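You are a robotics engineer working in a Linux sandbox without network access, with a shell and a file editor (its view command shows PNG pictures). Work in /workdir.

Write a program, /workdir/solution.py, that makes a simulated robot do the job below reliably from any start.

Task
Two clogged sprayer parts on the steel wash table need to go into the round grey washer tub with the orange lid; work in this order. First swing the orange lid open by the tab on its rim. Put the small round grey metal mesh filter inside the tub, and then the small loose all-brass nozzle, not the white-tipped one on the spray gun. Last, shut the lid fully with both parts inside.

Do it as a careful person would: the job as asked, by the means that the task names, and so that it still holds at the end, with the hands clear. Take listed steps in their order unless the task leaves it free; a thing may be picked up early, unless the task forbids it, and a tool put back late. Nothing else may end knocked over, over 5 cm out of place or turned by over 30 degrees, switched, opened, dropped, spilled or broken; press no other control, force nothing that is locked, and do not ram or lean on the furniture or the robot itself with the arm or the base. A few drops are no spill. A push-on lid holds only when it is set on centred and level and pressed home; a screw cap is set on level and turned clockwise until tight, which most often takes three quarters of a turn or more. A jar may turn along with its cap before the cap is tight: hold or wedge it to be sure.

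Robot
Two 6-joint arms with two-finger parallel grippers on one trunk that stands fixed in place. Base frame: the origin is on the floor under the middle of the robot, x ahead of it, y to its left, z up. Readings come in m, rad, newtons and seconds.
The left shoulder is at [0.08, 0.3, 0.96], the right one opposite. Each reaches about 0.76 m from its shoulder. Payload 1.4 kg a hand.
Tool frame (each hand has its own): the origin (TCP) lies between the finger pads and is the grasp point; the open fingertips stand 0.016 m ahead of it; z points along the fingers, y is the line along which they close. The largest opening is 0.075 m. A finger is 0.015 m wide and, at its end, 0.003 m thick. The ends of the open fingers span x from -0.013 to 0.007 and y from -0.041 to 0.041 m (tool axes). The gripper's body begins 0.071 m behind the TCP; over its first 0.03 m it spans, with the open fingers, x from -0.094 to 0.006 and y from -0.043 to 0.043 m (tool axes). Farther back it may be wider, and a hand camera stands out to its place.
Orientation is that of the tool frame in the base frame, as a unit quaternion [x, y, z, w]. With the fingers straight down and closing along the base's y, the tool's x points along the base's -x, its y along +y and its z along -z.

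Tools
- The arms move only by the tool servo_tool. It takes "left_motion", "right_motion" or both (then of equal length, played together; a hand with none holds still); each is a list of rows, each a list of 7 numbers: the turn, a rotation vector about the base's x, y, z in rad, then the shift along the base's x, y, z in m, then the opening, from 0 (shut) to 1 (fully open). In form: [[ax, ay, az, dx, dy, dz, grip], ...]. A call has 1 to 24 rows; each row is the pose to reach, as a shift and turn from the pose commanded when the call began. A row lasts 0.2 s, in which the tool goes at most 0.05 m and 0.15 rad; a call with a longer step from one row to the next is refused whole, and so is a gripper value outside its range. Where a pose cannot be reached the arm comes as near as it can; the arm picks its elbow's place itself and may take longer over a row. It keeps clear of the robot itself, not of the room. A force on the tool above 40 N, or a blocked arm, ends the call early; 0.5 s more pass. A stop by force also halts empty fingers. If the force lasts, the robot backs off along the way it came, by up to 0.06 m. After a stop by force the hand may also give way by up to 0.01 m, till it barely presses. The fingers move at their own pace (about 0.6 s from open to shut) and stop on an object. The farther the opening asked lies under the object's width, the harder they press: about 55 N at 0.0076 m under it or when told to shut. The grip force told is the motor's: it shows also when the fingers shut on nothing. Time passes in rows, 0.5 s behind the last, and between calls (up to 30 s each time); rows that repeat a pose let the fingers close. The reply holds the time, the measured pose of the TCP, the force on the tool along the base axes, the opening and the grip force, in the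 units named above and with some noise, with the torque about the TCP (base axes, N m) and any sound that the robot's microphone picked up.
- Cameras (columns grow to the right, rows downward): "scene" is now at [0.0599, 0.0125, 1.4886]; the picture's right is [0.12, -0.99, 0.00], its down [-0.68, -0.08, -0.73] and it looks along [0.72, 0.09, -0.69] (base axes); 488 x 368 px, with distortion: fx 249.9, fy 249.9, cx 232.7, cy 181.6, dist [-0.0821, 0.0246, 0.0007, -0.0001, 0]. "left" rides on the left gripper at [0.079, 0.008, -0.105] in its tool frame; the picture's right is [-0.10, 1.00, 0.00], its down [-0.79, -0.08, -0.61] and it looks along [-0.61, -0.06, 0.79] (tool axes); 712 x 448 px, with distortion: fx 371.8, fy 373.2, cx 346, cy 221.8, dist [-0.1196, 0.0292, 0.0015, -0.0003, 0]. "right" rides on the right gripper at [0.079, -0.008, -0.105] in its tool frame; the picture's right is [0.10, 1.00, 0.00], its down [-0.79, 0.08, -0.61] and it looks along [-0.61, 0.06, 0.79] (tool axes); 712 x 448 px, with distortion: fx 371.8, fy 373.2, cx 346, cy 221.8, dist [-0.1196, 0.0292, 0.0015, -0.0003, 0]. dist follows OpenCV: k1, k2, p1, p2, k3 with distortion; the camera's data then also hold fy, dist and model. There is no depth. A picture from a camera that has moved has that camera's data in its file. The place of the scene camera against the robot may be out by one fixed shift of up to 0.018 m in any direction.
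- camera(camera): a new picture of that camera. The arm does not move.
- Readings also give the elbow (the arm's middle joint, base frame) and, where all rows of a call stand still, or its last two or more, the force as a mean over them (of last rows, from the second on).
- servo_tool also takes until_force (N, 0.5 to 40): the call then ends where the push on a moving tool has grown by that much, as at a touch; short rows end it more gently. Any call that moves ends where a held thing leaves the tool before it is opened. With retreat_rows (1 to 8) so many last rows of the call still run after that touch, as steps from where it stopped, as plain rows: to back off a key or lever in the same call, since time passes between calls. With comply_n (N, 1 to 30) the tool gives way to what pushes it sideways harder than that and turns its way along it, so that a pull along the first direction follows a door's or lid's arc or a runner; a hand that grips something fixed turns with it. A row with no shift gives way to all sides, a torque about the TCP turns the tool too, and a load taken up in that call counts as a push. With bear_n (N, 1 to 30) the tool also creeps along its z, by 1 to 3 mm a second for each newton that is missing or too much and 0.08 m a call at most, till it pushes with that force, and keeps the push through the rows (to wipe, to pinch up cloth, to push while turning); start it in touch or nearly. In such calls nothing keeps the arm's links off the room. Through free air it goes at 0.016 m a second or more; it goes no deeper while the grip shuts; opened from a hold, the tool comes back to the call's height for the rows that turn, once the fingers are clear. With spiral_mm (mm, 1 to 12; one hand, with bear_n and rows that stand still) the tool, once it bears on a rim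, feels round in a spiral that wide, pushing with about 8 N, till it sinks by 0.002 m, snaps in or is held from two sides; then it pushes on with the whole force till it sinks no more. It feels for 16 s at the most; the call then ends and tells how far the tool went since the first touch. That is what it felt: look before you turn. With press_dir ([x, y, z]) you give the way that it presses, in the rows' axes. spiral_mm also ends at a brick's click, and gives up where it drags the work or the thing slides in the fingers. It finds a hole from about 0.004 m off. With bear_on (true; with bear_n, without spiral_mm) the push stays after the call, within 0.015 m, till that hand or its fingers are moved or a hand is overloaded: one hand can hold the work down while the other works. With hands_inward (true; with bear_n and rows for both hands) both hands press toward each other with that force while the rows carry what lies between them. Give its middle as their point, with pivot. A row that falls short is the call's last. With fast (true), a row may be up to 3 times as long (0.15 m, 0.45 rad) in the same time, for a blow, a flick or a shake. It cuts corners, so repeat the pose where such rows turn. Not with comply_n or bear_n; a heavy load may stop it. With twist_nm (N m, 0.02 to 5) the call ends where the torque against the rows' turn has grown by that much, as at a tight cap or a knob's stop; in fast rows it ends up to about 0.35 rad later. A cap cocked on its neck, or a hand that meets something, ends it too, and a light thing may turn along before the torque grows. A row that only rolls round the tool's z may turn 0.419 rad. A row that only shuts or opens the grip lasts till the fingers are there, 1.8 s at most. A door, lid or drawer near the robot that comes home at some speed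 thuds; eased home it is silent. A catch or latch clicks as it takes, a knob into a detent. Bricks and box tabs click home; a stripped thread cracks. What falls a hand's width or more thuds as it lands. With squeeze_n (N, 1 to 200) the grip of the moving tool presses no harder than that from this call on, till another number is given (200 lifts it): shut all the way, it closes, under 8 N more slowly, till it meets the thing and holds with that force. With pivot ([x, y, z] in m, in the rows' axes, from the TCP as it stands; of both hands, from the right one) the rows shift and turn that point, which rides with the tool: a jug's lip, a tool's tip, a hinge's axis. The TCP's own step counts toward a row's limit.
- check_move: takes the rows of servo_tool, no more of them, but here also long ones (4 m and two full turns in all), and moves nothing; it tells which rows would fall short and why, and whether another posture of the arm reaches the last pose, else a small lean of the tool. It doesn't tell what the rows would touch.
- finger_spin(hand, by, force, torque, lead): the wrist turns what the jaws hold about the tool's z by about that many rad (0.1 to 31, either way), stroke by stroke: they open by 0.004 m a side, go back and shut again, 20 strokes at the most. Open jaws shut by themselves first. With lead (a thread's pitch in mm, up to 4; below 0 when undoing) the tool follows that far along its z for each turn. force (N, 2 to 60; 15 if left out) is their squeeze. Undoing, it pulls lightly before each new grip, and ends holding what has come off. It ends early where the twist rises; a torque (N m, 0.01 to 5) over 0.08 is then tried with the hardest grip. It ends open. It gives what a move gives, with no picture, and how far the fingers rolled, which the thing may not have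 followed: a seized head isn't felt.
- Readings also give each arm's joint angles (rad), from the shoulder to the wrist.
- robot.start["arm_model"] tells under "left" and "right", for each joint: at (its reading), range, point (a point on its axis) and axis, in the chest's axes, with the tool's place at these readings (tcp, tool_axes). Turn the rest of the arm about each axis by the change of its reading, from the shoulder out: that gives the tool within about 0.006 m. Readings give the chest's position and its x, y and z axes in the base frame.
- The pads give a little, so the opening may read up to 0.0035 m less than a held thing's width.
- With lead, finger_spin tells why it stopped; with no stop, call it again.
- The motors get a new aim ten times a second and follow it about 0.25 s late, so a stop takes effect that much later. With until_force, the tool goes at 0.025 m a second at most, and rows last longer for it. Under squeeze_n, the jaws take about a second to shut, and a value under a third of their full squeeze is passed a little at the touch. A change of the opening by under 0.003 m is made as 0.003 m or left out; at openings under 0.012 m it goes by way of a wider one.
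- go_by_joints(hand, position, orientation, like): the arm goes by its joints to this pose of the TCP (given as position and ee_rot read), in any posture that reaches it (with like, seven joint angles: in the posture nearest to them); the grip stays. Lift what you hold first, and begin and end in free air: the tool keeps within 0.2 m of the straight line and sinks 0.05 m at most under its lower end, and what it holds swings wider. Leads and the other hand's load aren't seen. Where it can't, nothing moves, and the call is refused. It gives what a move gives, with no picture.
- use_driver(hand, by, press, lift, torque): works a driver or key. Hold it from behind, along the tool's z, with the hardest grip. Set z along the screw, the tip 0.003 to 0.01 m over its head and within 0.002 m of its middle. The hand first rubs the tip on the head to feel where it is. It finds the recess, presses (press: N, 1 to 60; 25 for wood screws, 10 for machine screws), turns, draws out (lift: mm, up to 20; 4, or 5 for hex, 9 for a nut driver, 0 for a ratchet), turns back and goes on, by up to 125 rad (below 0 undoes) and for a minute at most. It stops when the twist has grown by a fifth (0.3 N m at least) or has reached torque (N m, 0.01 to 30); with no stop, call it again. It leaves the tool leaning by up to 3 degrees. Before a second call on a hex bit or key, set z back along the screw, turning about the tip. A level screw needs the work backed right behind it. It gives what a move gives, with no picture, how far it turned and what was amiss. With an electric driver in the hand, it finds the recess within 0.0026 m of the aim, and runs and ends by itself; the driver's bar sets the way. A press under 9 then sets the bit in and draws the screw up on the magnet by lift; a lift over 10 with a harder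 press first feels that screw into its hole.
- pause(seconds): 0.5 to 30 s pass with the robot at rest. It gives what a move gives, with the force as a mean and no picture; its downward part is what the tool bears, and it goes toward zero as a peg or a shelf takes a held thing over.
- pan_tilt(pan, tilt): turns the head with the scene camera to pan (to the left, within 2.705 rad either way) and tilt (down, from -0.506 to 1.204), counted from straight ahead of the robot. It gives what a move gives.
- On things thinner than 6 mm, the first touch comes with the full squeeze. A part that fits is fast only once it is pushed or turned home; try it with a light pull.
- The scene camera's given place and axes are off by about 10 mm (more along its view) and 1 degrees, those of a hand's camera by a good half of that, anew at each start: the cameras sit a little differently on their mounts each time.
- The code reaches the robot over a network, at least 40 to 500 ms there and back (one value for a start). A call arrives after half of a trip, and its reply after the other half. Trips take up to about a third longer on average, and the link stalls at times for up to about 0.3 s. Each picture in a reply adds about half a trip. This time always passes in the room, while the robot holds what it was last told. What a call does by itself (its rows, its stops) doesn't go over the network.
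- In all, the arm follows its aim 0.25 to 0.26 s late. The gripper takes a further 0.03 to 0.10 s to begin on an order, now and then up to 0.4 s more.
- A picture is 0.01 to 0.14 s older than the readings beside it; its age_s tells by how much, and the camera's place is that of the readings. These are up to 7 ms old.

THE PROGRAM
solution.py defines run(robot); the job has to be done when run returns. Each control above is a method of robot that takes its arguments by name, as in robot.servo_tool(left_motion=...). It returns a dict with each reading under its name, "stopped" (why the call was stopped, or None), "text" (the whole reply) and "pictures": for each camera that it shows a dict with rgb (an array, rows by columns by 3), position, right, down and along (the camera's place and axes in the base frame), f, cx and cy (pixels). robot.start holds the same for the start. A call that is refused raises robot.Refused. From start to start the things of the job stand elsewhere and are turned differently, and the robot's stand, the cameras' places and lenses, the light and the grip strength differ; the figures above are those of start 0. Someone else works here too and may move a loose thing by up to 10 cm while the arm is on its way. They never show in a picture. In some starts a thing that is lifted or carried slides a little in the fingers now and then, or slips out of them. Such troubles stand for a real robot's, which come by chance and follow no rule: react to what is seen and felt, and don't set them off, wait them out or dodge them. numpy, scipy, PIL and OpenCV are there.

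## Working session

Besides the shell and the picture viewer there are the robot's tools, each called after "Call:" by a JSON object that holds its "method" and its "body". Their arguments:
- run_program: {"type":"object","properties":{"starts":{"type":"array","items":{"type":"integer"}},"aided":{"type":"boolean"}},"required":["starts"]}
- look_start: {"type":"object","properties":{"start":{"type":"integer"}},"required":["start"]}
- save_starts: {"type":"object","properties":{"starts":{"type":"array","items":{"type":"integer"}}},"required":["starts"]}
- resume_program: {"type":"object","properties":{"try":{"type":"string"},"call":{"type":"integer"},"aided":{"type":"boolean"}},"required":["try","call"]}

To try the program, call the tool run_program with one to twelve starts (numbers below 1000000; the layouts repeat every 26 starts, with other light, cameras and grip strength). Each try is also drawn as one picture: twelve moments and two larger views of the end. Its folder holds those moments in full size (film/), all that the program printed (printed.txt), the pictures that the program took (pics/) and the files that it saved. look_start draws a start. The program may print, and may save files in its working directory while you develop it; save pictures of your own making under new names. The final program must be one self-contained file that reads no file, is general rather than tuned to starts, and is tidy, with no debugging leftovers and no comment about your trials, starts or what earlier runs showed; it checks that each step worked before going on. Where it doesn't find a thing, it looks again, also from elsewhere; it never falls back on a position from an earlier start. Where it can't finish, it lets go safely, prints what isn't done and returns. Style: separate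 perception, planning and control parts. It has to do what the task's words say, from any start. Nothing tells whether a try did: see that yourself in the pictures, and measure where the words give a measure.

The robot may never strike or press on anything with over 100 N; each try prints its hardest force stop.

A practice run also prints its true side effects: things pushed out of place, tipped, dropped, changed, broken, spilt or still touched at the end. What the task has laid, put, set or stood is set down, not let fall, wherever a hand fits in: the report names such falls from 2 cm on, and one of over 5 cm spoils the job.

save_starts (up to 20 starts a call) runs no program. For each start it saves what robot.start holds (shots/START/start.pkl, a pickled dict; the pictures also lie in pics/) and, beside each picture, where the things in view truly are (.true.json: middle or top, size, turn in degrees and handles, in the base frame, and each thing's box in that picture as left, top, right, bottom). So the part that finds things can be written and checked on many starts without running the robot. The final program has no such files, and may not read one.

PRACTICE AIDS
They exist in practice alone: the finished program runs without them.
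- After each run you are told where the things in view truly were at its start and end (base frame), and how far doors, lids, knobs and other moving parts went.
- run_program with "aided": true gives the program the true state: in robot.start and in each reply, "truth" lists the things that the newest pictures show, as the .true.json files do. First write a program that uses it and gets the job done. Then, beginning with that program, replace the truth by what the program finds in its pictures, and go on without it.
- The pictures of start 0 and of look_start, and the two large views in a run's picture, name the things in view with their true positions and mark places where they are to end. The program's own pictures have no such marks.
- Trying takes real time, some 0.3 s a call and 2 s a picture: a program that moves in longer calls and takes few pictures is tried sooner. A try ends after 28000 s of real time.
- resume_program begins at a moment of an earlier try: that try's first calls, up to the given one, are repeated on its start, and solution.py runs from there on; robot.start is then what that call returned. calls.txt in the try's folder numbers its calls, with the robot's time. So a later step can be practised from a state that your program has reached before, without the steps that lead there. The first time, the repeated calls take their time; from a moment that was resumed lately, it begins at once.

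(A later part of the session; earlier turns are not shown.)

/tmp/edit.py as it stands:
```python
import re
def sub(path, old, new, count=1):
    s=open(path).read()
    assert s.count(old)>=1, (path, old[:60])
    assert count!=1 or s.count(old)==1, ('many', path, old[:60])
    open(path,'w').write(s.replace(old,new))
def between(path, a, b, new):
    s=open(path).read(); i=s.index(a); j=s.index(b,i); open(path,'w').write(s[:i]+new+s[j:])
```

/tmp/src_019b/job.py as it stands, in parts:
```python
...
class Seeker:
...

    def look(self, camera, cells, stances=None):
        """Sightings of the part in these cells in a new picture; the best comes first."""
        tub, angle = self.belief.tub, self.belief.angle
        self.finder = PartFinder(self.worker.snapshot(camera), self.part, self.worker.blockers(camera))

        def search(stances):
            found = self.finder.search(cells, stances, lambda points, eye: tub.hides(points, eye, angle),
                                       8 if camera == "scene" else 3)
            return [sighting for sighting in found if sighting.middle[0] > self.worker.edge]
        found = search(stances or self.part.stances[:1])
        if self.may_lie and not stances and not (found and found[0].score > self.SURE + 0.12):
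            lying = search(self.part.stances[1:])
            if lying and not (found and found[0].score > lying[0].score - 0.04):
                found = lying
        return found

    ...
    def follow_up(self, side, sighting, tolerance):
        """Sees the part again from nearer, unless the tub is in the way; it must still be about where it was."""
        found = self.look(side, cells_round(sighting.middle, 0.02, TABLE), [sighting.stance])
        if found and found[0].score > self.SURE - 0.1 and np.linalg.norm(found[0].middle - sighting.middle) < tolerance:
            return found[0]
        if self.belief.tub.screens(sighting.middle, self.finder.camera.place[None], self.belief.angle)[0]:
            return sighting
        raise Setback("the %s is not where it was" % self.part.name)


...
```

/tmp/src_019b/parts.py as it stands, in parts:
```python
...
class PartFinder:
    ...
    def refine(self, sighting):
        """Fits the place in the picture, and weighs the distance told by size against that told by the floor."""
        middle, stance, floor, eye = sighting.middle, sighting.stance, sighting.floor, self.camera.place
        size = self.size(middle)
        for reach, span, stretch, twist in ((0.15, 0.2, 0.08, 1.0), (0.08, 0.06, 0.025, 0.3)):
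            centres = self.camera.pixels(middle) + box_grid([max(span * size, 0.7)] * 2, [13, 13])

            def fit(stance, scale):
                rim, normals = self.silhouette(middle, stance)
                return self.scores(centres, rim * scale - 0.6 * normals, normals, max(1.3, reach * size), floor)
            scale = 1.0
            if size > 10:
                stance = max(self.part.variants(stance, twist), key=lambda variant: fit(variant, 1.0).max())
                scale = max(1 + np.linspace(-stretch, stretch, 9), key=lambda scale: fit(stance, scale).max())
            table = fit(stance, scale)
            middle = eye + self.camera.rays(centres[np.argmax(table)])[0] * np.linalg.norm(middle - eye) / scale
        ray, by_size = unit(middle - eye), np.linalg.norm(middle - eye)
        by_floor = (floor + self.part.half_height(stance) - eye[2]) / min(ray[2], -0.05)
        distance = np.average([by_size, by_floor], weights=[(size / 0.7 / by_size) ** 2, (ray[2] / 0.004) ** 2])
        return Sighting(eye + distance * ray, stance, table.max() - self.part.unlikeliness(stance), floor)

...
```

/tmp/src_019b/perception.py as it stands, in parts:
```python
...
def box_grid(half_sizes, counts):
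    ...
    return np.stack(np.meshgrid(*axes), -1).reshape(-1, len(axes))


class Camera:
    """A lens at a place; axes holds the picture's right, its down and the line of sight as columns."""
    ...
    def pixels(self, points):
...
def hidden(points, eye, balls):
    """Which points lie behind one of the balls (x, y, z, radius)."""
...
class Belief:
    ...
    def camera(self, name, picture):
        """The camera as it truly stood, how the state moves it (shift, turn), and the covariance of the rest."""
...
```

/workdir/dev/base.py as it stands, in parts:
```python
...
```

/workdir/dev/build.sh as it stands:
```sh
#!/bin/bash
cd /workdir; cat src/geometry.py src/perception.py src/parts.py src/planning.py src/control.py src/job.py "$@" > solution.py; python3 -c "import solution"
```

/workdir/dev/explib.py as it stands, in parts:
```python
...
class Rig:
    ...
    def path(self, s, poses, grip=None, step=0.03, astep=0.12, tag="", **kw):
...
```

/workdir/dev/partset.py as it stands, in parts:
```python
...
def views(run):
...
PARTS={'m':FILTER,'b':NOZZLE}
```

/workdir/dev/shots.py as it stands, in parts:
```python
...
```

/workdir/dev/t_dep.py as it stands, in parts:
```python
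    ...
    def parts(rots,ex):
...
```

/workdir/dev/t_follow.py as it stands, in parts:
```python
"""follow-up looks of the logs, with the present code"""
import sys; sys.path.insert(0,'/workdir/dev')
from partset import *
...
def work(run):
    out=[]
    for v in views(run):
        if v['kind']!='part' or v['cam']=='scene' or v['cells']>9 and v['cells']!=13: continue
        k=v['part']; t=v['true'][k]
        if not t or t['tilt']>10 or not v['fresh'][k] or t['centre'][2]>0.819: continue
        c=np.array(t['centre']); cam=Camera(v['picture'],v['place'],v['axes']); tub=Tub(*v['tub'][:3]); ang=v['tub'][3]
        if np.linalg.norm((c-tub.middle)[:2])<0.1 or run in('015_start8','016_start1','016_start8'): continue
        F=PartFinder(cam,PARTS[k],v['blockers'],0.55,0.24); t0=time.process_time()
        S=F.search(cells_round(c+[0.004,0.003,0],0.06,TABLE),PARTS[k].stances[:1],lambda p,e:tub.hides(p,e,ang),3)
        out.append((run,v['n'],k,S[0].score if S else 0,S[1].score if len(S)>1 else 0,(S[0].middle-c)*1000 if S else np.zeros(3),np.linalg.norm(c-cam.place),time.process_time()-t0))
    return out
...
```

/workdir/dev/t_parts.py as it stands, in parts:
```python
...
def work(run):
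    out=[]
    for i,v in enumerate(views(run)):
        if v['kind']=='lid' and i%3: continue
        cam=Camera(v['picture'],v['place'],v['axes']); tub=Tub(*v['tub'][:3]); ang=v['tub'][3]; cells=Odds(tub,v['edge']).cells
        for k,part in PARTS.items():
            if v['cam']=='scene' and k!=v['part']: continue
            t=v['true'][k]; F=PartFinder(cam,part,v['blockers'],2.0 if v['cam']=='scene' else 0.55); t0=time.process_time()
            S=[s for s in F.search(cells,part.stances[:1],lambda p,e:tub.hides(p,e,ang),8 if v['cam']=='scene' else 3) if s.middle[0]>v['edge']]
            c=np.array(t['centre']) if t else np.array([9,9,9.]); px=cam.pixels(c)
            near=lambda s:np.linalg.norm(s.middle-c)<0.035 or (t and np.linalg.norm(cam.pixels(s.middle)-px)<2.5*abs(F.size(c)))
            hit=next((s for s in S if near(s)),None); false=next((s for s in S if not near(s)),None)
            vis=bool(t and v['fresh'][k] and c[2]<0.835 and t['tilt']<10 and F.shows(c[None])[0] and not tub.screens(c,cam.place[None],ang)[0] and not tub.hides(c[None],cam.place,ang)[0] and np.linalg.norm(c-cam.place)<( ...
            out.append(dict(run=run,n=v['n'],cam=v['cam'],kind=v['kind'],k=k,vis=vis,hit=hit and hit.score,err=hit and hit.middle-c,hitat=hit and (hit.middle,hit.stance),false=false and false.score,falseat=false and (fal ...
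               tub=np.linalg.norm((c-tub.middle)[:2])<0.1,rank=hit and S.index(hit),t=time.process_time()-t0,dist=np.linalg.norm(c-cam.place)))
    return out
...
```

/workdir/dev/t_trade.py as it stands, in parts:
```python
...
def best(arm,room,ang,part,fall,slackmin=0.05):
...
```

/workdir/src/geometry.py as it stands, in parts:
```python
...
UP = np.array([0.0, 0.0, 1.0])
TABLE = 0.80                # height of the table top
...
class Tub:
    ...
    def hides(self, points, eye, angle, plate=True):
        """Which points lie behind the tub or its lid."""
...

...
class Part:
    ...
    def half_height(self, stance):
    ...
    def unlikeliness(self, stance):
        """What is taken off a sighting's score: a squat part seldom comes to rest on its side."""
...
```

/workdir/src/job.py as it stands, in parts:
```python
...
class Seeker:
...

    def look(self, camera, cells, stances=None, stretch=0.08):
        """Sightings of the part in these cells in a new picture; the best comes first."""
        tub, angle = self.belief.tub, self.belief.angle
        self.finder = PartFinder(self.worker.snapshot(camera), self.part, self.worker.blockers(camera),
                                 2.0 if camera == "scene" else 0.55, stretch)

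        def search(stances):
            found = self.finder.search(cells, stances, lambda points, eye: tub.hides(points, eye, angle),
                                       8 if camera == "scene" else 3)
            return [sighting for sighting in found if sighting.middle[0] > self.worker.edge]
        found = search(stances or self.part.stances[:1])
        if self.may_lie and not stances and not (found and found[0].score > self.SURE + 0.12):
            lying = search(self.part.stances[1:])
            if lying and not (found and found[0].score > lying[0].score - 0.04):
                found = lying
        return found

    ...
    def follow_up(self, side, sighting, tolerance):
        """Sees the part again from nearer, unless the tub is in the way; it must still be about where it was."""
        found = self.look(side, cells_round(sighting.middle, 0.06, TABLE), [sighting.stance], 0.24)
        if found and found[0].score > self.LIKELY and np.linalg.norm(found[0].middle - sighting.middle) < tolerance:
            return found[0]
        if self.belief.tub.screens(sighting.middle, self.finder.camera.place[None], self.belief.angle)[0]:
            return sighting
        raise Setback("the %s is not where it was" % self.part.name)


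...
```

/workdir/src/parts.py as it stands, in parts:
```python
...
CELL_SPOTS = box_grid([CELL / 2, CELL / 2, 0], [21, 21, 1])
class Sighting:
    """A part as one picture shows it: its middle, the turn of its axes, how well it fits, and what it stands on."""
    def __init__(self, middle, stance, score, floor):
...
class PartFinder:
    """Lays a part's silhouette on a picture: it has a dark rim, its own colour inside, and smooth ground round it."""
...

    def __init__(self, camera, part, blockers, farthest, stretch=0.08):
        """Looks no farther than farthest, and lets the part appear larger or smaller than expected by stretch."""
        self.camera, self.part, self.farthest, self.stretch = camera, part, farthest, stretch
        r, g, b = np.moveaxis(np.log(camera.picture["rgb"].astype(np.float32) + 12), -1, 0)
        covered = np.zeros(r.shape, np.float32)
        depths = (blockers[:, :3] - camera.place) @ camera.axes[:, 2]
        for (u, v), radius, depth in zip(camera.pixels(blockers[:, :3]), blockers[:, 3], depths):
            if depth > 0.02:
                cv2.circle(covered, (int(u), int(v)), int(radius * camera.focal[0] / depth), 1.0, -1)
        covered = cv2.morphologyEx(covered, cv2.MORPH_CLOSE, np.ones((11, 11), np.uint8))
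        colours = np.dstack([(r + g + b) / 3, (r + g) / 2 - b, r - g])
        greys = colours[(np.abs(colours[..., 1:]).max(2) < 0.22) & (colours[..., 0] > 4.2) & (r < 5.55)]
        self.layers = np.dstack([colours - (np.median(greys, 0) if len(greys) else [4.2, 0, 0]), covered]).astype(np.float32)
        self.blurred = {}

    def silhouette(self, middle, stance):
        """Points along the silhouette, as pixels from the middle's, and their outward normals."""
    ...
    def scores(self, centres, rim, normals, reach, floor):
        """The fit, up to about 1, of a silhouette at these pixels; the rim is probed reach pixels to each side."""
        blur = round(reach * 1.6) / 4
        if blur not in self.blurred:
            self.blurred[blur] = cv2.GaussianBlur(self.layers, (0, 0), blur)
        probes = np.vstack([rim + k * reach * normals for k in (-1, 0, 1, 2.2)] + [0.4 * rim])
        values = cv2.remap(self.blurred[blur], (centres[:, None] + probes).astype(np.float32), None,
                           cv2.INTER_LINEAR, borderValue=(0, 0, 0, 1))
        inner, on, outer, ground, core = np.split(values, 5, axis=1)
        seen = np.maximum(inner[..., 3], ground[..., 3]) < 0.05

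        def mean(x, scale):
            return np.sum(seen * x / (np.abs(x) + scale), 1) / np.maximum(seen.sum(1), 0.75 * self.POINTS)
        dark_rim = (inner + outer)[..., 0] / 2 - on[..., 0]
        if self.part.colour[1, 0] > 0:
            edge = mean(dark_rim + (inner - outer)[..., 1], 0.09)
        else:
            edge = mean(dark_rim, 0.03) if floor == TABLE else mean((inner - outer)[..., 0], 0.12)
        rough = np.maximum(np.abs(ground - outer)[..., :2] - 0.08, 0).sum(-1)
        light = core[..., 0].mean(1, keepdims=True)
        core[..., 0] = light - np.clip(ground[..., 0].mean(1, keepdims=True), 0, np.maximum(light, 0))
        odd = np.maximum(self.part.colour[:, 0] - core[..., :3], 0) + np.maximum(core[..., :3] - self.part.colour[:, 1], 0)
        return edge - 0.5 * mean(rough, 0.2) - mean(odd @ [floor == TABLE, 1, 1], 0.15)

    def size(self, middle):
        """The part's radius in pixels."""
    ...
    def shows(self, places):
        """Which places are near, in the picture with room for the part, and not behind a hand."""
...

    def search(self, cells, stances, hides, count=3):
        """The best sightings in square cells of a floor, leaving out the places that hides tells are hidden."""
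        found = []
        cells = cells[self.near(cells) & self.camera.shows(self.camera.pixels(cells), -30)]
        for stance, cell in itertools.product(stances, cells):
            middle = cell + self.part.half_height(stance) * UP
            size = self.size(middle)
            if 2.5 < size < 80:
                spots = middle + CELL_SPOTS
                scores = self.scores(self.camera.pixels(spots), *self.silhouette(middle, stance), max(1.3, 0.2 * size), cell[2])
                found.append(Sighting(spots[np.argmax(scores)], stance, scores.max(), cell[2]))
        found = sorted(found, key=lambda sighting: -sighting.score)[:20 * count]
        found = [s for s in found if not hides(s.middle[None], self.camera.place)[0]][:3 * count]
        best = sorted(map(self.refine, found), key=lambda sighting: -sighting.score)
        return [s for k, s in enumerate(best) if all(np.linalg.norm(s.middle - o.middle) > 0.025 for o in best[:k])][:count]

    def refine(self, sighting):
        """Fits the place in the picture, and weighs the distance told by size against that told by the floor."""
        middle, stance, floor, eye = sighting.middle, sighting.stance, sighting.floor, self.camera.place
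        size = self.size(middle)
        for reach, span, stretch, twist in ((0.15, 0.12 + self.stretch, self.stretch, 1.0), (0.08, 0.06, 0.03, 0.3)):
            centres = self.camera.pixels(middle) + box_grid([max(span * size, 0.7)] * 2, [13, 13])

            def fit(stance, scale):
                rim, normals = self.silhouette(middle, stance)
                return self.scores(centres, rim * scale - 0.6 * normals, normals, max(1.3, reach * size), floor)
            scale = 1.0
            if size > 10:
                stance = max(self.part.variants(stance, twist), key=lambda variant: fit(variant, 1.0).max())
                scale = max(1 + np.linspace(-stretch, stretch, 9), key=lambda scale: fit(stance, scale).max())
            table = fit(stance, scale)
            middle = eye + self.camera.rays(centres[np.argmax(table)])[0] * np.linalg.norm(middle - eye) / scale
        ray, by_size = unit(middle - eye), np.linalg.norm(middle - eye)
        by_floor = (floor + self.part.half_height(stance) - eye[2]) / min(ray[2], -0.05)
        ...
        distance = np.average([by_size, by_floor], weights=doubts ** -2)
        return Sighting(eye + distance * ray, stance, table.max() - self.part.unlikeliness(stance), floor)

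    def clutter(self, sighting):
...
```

View /workdir/pics/m.png

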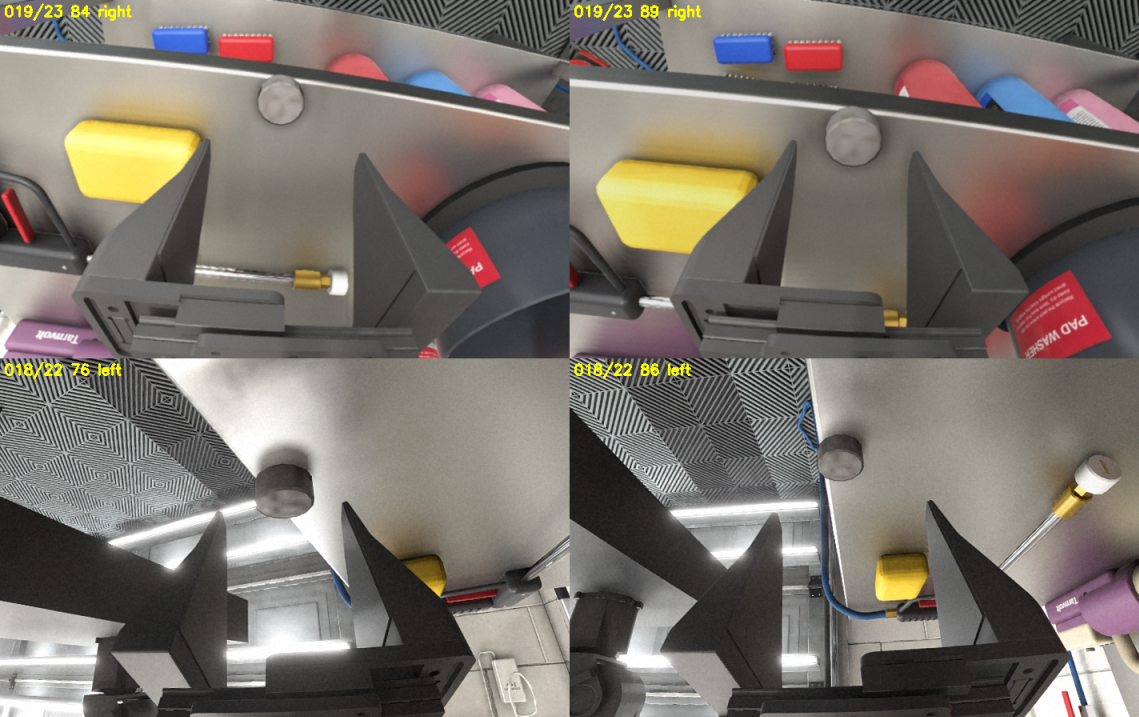

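```bash
cd /workdir; cat > /tmp/e.py <<'EOF'
import sys; sys.path.insert(0,'/workdir/dev')
from edit import *
P='src/parts.py'
sub(P,'''    def __init__(self, camera, part, blockers, farthest, stretch=0.08):
        """Looks no farther than farthest, and lets the part appear larger or smaller than expected by stretch."""
        self.camera, self.part, self.farthest, self.stretch = camera, part, farthest, stretch
''','''    def __init__(self, camera, part, blockers, farthest):
        self.camera, self.part, self.farthest = camera, part, farthest
''')
sub(P,"def search(self, cells, stances, hides, count=3):","def search(self, cells, stances, hides, count):")
sub(P,'''        best = sorted(map(self.refine, found), key=lambda sighting: -sighting.score)
''','''        best = [self.refine(s, stretch) for s in found for stretch in ((0.08, 0.24) if self.size(s.middle) > 20 else (0.08,))]
        best.sort(key=lambda sighting: -sighting.score)
''')
sub(P,'''    def refine(self, sighting):
        """Fits the place in the picture, and weighs the distance told by size against that told by the floor."""''','''    def refine(self, sighting, leeway):
        """Fits the place, and within a leeway the size; weighs the distance told by size against that told by the floor."""''')
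sub(P,"((0.15, 0.12 + self.stretch, self.stretch, 1.0), (0.08, 0.06, 0.03, 0.3))","((0.15, 0.12 + leeway, leeway, 1.0), (0.08, 0.06, 0.03, 0.3))")
sub(P,"best = [self.refine(s, stretch) for s in found for stretch in ((0.08, 0.24) if self.size(s.middle) > 20 else (0.08,))]","best = [self.refine(s, 0.08) for s in found] + [self.refine(s, 0.24) for s in found if self.size(s.middle) > 17]")
J='src/job.py'
sub(J,"def look(self, camera, cells, stances=None, stretch=0.08):","def look(self, camera, cells, stances=None):")
sub(J,'''else 0.55, stretch)''','''else 0.55)''')
sub(J,"[sighting.stance], 0.24)","[sighting.stance])")
sub('dev/t_follow.py',"0.55,0.24)","0.55)")
EOF
python3 /tmp/e.py; timeout 550 python3 dev/t_follow.py
```

```text
m 101 score [0.27 0.38 0.58 0.71 0.73 0.75] second [0.2  0.3  0.44] dz [2.6 4.8] t 0.63
   018_start20 73 0.80 0.17 [15. -2.  3.] 0.20
   018_start20 79 0.58 0.18 [15.  0.  2.] 0.12
   018_start20 91 0.80 0.35 [16. -4.  2.] 0.21
   018_start20 96 0.85 0.33 [15. -4.  1.] 0.17
   018_start22 76 0.42 0.32 [-49. -45. -20.] 0.16
   018_start22 86 0.30 0.24 [-28. -66.  -2.] 0.21
   019_start23 84 0.38 0.22 [-5. -4.  7.] 0.22
   019_start23 89 0.27 0.25 [-25.  -5.  32.] 0.18
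   019_start24 70 0.75 0.18 [ 4.  0. 15.] 0.22
   019_start24 80 0.73 0.22 [ 7. -1. 19.] 0.18
   019_start24 90 0.76 0.23 [ 7. -1. 20.] 0.18
   019_start24 99 0.75 0.30 [ 8. -2. 19.] 0.18
   019_start24 109 0.72 0.29 [ 7. -3. 19.] 0.18
   019_start24 119 0.74 0.20 [ 8. -2. 20.] 0.18
b 63 score [0.57 0.61 0.63 0.65 0.68 0.7 ] second [0.3  0.47 0.54] dz [2.2 1.5] t 0.90
   016_start11 152 0.71 0.00 [-12.   7.   5.] 0.26
```

```bash
cd /workdir; cat > /tmp/a.py <<'EOF'
import sys; sys.path.insert(0,'/workdir/dev')
from partset import *
for run,n,k in (('018_start22',76,'m'),('018_start22',86,'m'),('019_start23',84,'m'),('019_start23',89,'m'),('019_start24',80,'m'),('019_start24',142,'m')):
    v=next(v for v in views(run) if v['n']==n); cam=Camera(v['picture'],v['place'],v['axes'])
    t=v['true'][k]; F=PartFinder(cam,PARTS[k],v['blockers'],1); c=np.array(t['centre']); size=F.size(c)
    rim,nn=F.silhouette(c,np.eye(3)); g=box_grid([150,150],[151,151]); px=cam.pixels(c)+g
    print(run,n,'size %.0f'%size)
    for reach in (0.2,0.15,0.11,0.08):
        T=np.array([np.concatenate([F.scores(p,rim*s,nn,reach*size,TABLE) for p in np.array_split(px,4)]) for s in (0.88,0.94,1,1.06,1.12)])
        i,j=np.unravel_index(T.argmax(),T.shape); far=np.linalg.norm(g-g[j],axis=1)>20
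        near=np.linalg.norm(g,axis=1)<(45 if n==80 else 16)
        print('   reach',reach,'best %.2f'%T.max(),g[j],i,'near',T[:,near].max(1).round(2),'else %.2f'%T[:,~near].max())
EOF
python3 /tmp/a.py
```

```text
018_start22 76 size 37
   reach 0.2 best 0.58 [10. 12.] 1 near [0.51 0.58 0.37 0.08 0.2 ] else 0.57
   reach 0.15 best 0.60 [12. 12.] 1 near [0.43 0.59 0.41 0.13 0.16] else 0.60
   reach 0.11 best 0.57 [12. 12.] 1 near [0.35 0.55 0.45 0.19 0.19] else 0.57
   reach 0.08 best 0.52 [12. 12.] 1 near [0.33 0.46 0.45 0.17 0.13] else 0.52
018_start22 86 size 29
   reach 0.2 best 0.65 [-38. 142.] 1 near [0.48 0.52 0.43 0.1  0.04] else 0.65
   reach 0.15 best 0.55 [-38. 142.] 1 near [0.44 0.49 0.41 0.08 0.07] else 0.55
   reach 0.11 best 0.46 [-38. 142.] 1 near [0.32 0.44 0.41 0.08 0.05] else 0.46
   reach 0.08 best 0.41 [-40. 140.] 3 near [0.3  0.32 0.33 0.12 0.07] else 0.41
019_start23 84 size 28
   reach 0.2 best 0.61 [-6. -6.] 4 near [0.25 0.19 0.46 0.61 0.61] else 0.30
   reach 0.15 best 0.57 [-6. -4.] 3 near [0.26 0.24 0.45 0.57 0.54] else 0.29
   reach 0.11 best 0.48 [-6. -4.] 3 near [0.27 0.29 0.29 0.48 0.28] else 0.23
   reach 0.08 best 0.28 [-6. -4.] 3 near [0.27 0.24 0.23 0.28 0.23] else 0.24
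019_start23 89 size 34
   reach 0.2 best 0.47 [-6. -8.] 4 near [0.27 0.25 0.23 0.42 0.47] else 0.34
   reach 0.15 best 0.51 [-6. -8.] 4 near [0.36 0.22 0.2  0.44 0.51] else 0.28
   reach 0.11 best 0.47 [-8. -6.] 3 near [0.34 0.17 0.13 0.47 0.46] else 0.25
   reach 0.08 best 0.44 [-8. -6.] 3 near [0.22 0.1  0.06 0.44 0.23] else 0.22
019_start24 80 size 35
   reach 0.2 best 0.73 [24. 36.] 2 near [0.34 0.64 0.73 0.6  0.25] else 0.69
   reach 0.15 best 0.70 [24. 36.] 2 near [0.22 0.6  0.7  0.51 0.18] else 0.66
   reach 0.11 best 0.70 [24. 36.] 2 near [0.21 0.45 0.7  0.32 0.13] else 0.48
   reach 0.08 best 0.66 [24. 34.] 2 near [0.19 0.31 0.66 0.16 0.16] else 0.31
019_start24 142 size 32
   reach 0.2 best 0.79 [-10.   4.] 2 near [0.41 0.7  0.79 0.61 0.14] else 0.31
   reach 0.15 best 0.76 [-10.   4.] 2 near [0.29 0.65 0.76 0.45 0.05] else 0.28
   reach 0.11 best 0.76 [-10.   4.] 2 near [0.24 0.49 0.76 0.11 0.1 ] else 0.23
   reach 0.08 best 0.73 [-10.   4.] 2 near [0.24 0.16 0.73 0.13 0.1 ] else 0.21
```

```bash
cd /workdir; cat > /tmp/e.py <<'EOF'
import sys; sys.path.insert(0,'/workdir/dev')
from edit import *
P='src/parts.py'
between(P,"    def search(self, cells","    def refine(self",'''    def search(self, cells, stances, hides, count):
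        """The best sightings in square cells of a floor, leaving out the places that hides tells are hidden."""
        cells = cells[self.near(cells) & self.camera.shows(self.camera.pixels(cells), -30)]
        found = [self.scan(cell, stance) for stance, cell in itertools.product(stances, cells) if self.size(cell) < 80]
        found = sorted(found, key=lambda sighting: -sighting.score)[:20 * count]
        found = [s for s in found if not hides(s.middle[None], self.camera.place)[0]][:3 * count]
        best = sorted(map(self.refine, found), key=lambda sighting: -sighting.score)
        return [s for k, s in enumerate(best) if all(np.linalg.norm(s.middle - o.middle) > 0.025 for o in best[:k])][:count]

    def scan(self, cell, stance):
        """The best rough fit in one cell. From near by, an error in the camera's height changes the part's size."""
        middle, eye = cell + self.part.half_height(stance) * UP, self.camera.place
        spots, size = middle + CELL_SPOTS, self.size(middle)
        rim, normals = self.silhouette(middle, stance)
        rims = rim * (self.size(spots) / size)[:, None, None]
        scales = 1.11 ** np.arange(-2, 3) if np.linalg.norm(middle - eye) < 0.25 else [1.0]
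        table = np.array([self.scores(self.camera.pixels(spots), scale * rims, normals, max(1.3, 0.2 * size), cell[2])
                          for scale in scales])
        k, j = np.unravel_index(np.argmax(table), table.shape)
        return Sighting(eye + (spots[j] - eye) / scales[k], stance, table[k, j], cell[2])

''')
sub(P,'''    def refine(self, sighting, leeway):
        """Fits the place, and within a leeway the size; weighs the distance told by size against that told by the floor."""''','''    def refine(self, sighting):
        """Fits the place in the picture, and weighs the distance told by size against that told by the floor."""''')
sub(P,"((0.15, 0.12 + leeway, leeway, 1.0), (0.08, 0.06, 0.03, 0.3))","((0.15, 0.2, 0.08, 1.0), (0.08, 0.06, 0.025, 0.3))")
sub(P,"probes = np.vstack([rim + k * reach * normals for k in (-1, 0, 1, 2.2)] + [0.4 * rim])","probes = np.concatenate([rim + k * reach * normals for k in (-1, 0, 1, 2.2)] + [0.4 * rim], -2)")
EOF
python3 /tmp/e.py; timeout 550 python3 dev/t_follow.py
```

```text
m 101 score [0.26 0.43 0.57 0.65 0.73 0.76] second [0.19 0.26 0.41] dz [2.7 4.4] t 0.43
   018_start20 73 0.80 0.17 [15. -2.  3.] 0.20
   018_start20 79 0.26 0.17 [ 35.  -2. -20.] 0.12
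   018_start20 91 0.80 0.31 [16. -4.  2.] 0.21
   018_start20 96 0.85 0.31 [15. -4.  1.] 0.17
   018_start22 94 0.43 0.41 [-48.  60.  -3.] 0.17
   019_start23 84 0.37 0.19 [-7. -4. 11.] 0.22
   019_start23 89 0.46 0.21 [-11.  -5.  12.] 0.18
   019_start24 70 0.73 0.14 [ 4.  0. 15.] 0.22
   019_start24 80 0.75 0.21 [ 7. -1. 20.] 0.18
   019_start24 90 0.77 0.20 [ 7. -1. 20.] 0.18
   019_start24 99 0.75 0.23 [ 8. -1. 19.] 0.18
   019_start24 109 0.76 0.22 [ 7. -1. 20.] 0.18
   019_start24 119 0.76 0.21 [ 8. -2. 20.] 0.18
b 63 score [0.48 0.51 0.6  0.64 0.68 0.7 ] second [0.3  0.5  0.58] dz [2.4 2.8] t 0.53
   017_start14 159 0.49 0.36 [ 3. -2. -2.] 0.16
   017_start15 140 0.48 0.36 [-23.   6.  12.] 0.16
   019_start19 128 0.58 0.42 [-19.  37.  18.] 0.20
   019_start19 133 0.60 0.32 [-17.  32.   9.] 0.17
```

```bash
cd /workdir; cat > /tmp/e.py <<'EOF'
import sys; sys.path.insert(0,'/workdir/dev')
from edit import *
P='src/parts.py'
between(P,"    def search(self, cells","    def refine(self",'''    def search(self, cells, stances, hides, count):
        """The best sightings in square cells of a floor, leaving out the places that hides tells are hidden."""
        cells = cells[self.near(cells) & self.camera.shows(self.camera.pixels(cells), -30) & (self.size(cells) < 80)]
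        found = [sighting for stance, cell in itertools.product(stances, cells) for sighting in self.scan(cell, stance)]
        found = sorted(found, key=lambda sighting: -sighting.score)[:20 * count]
        found = [s for s in found if not hides(s.middle[None], self.camera.place)[0]][:4 * count]
        best = sorted(map(self.refine, found), key=lambda sighting: -sighting.score)
        return [s for k, s in enumerate(best) if all(np.linalg.norm(s.middle - o.middle) > 0.025 for o in best[:k])][:count]

    def scan(self, cell, stance):
        """The best rough fits in one cell. From near by, an error in the camera's height changes the part's size."""
        middle, eye = cell + self.part.half_height(stance) * UP, self.camera.place
        spots, size = middle + CELL_SPOTS, self.size(middle)
        rim, normals = self.silhouette(middle, stance)
        rims = rim * (self.size(spots) / size)[:, None, None]
        for scale in 1.1 ** np.arange(-2, 3) if np.linalg.norm(middle - eye) < 0.25 else [1.0]:
            scores = self.scores(self.camera.pixels(spots), scale * rims, normals, max(1.3, 0.2 * size), cell[2])
            yield Sighting(eye + (spots[np.argmax(scores)] - eye) / scale, stance, scores.max(), cell[2])

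''')
sub(P,'''        return Sighting(eye + distance * ray, stance, table.max() - self.part.unlikeliness(stance), floor)
''','''        score = table.max() - self.part.unlikeliness(stance) - min(3 * math.log(by_size / by_floor) ** 2, 0.2)
        return Sighting(eye + distance * ray, stance, score, floor)
''')
sub(P,"(self.size(cells) < 80)","(np.abs(self.size(cells) - 40) < 38)")
EOF
python3 /tmp/e.py; timeout 550 python3 dev/t_follow.py
```

```text
m 101 score [0.13 0.45 0.62 0.66 0.73 0.76] second [0.19 0.29 0.43] dz [2.9 4.2] t 0.48
   018_start20 79 0.13 0.10 [ 36.  -3. -21.] 0.12
   018_start20 91 0.81 0.21 [16. -4.  2.] 0.21
   018_start20 96 0.85 0.36 [15. -4.  1.] 0.17
   019_start23 84 0.38 0.19 [-6. -4. 10.] 0.22
   019_start23 89 0.45 0.25 [-10.  -5.  11.] 0.18
   019_start24 70 0.72 0.13 [ 4.  0. 15.] 0.22
   019_start24 80 0.63 0.19 [ 8. -3. 18.] 0.18
   019_start24 90 0.66 0.21 [ 8. -3. 19.] 0.18
   019_start24 99 0.67 0.28 [ 8. -1. 19.] 0.18
   019_start24 109 0.63 0.27 [ 7. -2. 20.] 0.18
   019_start24 119 0.66 0.39 [ 8. -3. 19.] 0.18
b 63 score [0.57 0.63 0.63 0.66 0.68 0.71] second [0.27 0.45 0.49] dz [2.2 1.6] t 0.59
```

```bash
cd /workdir; sed -i 's/self.camera.shows(self.camera.pixels(cells), -30) \& (np.abs(self.size(cells) - 40) < 38)\]/self.camera.shows(self.camera.pixels(cells), -60) \& (self.size(cells) > 2.5)]/' src/parts.py; grep -n "shows(self.camera.pixels(cells)" src/parts.py;  python3 dev/shots.py -2,0.8 018_start20:73:79; sed -n '/^ *7[0-9] /p' runs/018_start20/notes.txt; timeout 550 python3 dev/t_follow.py
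```

```text
85:        cells = cells[self.near(cells) & self.camera.shows(self.camera.pixels(cells), -60) & (self.size(cells) > 2.5)]
 70 look m right 0.78 [ 0.477 -0.195  0.811] next 0.30 err [15.8 -2.8  2.6] tilt 0 (1s)
 70 plan_transfer right cost 0.0 up [-0.41 -0.   -0.91] y [-0.28  0.96 -0.  ] clutter 40 (2s)
 73 look m right 0.80 [ 0.475 -0.194  0.812] err [13.8 -2.5  3.6] tilt 0 (0s)
 76 MOVED foam cannon mesh filter [0.461, -0.192, 0.808] -> [0.425, -0.239, 0.808] tilt 0 from tub 0.272
 77 MOVED foam cannon mesh filter [0.425, -0.239, 0.808] -> [0.406, -0.262, 0.808] tilt 0 from tub 0.300
 79 look m right 0.06 [ 0.485 -0.215  0.802] MISS [] [0.406, -0.262, 0.808] (0s)
 79 SETBACK the mesh filter is not where it was
m 101 score [0.38 0.56 0.62 0.66 0.73 0.76] second [0.19 0.29 0.43] dz [2.8 4.2] t 0.43
   018_start20 79 0.58 0.09 [15.  0.  1.] 0.12
   018_start20 91 0.81 0.21 [16. -4.  2.] 0.21
   018_start20 96 0.85 0.36 [15. -4.  1.] 0.17
   019_start23 84 0.38 0.19 [-6. -4. 10.] 0.22
   019_start23 89 0.45 0.25 [-10.  -5.  11.] 0.18
   019_start24 70 0.72 0.13 [ 4.  0. 15.] 0.22
   019_start24 80 0.63 0.19 [ 8. -3. 18.] 0.18
   019_start24 90 0.66 0.21 [ 8. -3. 19.] 0.18
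   019_start24 99 0.67 0.28 [ 8. -1. 19.] 0.18
   019_start24 109 0.63 0.27 [ 7. -2. 20.] 0.18
   019_start24 119 0.66 0.39 [ 8. -3. 19.] 0.18
b 63 score [0.57 0.63 0.63 0.66 0.68 0.71] second [0.27 0.45 0.49] dz [2.2 1.6] t 0.54
```

View /workdir/pics/m.png

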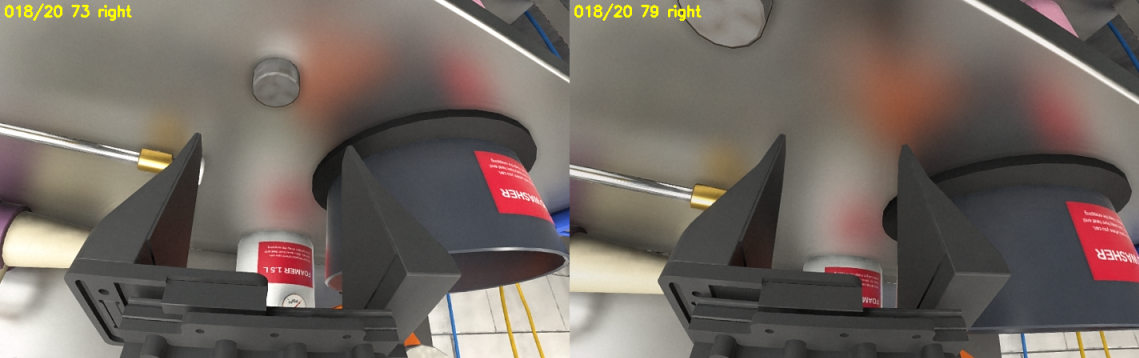

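```bash
cd /workdir; sed -i "s/vis=bool(t and v\['fresh'\]\[k\]/vis=bool(t and run not in('015_start8','016_start1','016_start8') and v['fresh'][k]/" dev/t_parts.py; time timeout 570 python3 dev/t_parts.py 11
```

```text
m table 115 true [0.37 0.51 0.64 0.66 0.72 0.75] first 115 dz [4.1 5.6]
m tub 45 true [0.24 0.38 0.45 0.54 0.63 0.69] first 45 dz [-2.9  5.1]
m scene 18 true [0.   0.12 0.3  0.39 0.48 0.51] first 14 dz [-0.  0.]
m false 361 [0.21 0.3  0.33 0.38 0.39 0.55] t 0.78
b table 71 true [0.57 0.61 0.63 0.66 0.69 0.71] first 71 dz [2.1 1.5]
b tub 14 true [0.32 0.37 0.45 0.57 0.73 0.76] first 14 dz [11.8  4. ]
b scene 14 true [0.71 0.71 0.71 0.72 0.73 0.73] first 14 dz [0. 0.]
b false 361 [0.   0.14 0.19 0.27 0.28 0.33] t 0.94
real	5m52.739s
user	11m15.959s
sys	0m3.224s
```

```bash
cd /workdir; dev/build.sh dev/wrap.py
```

```text
(no output)
```

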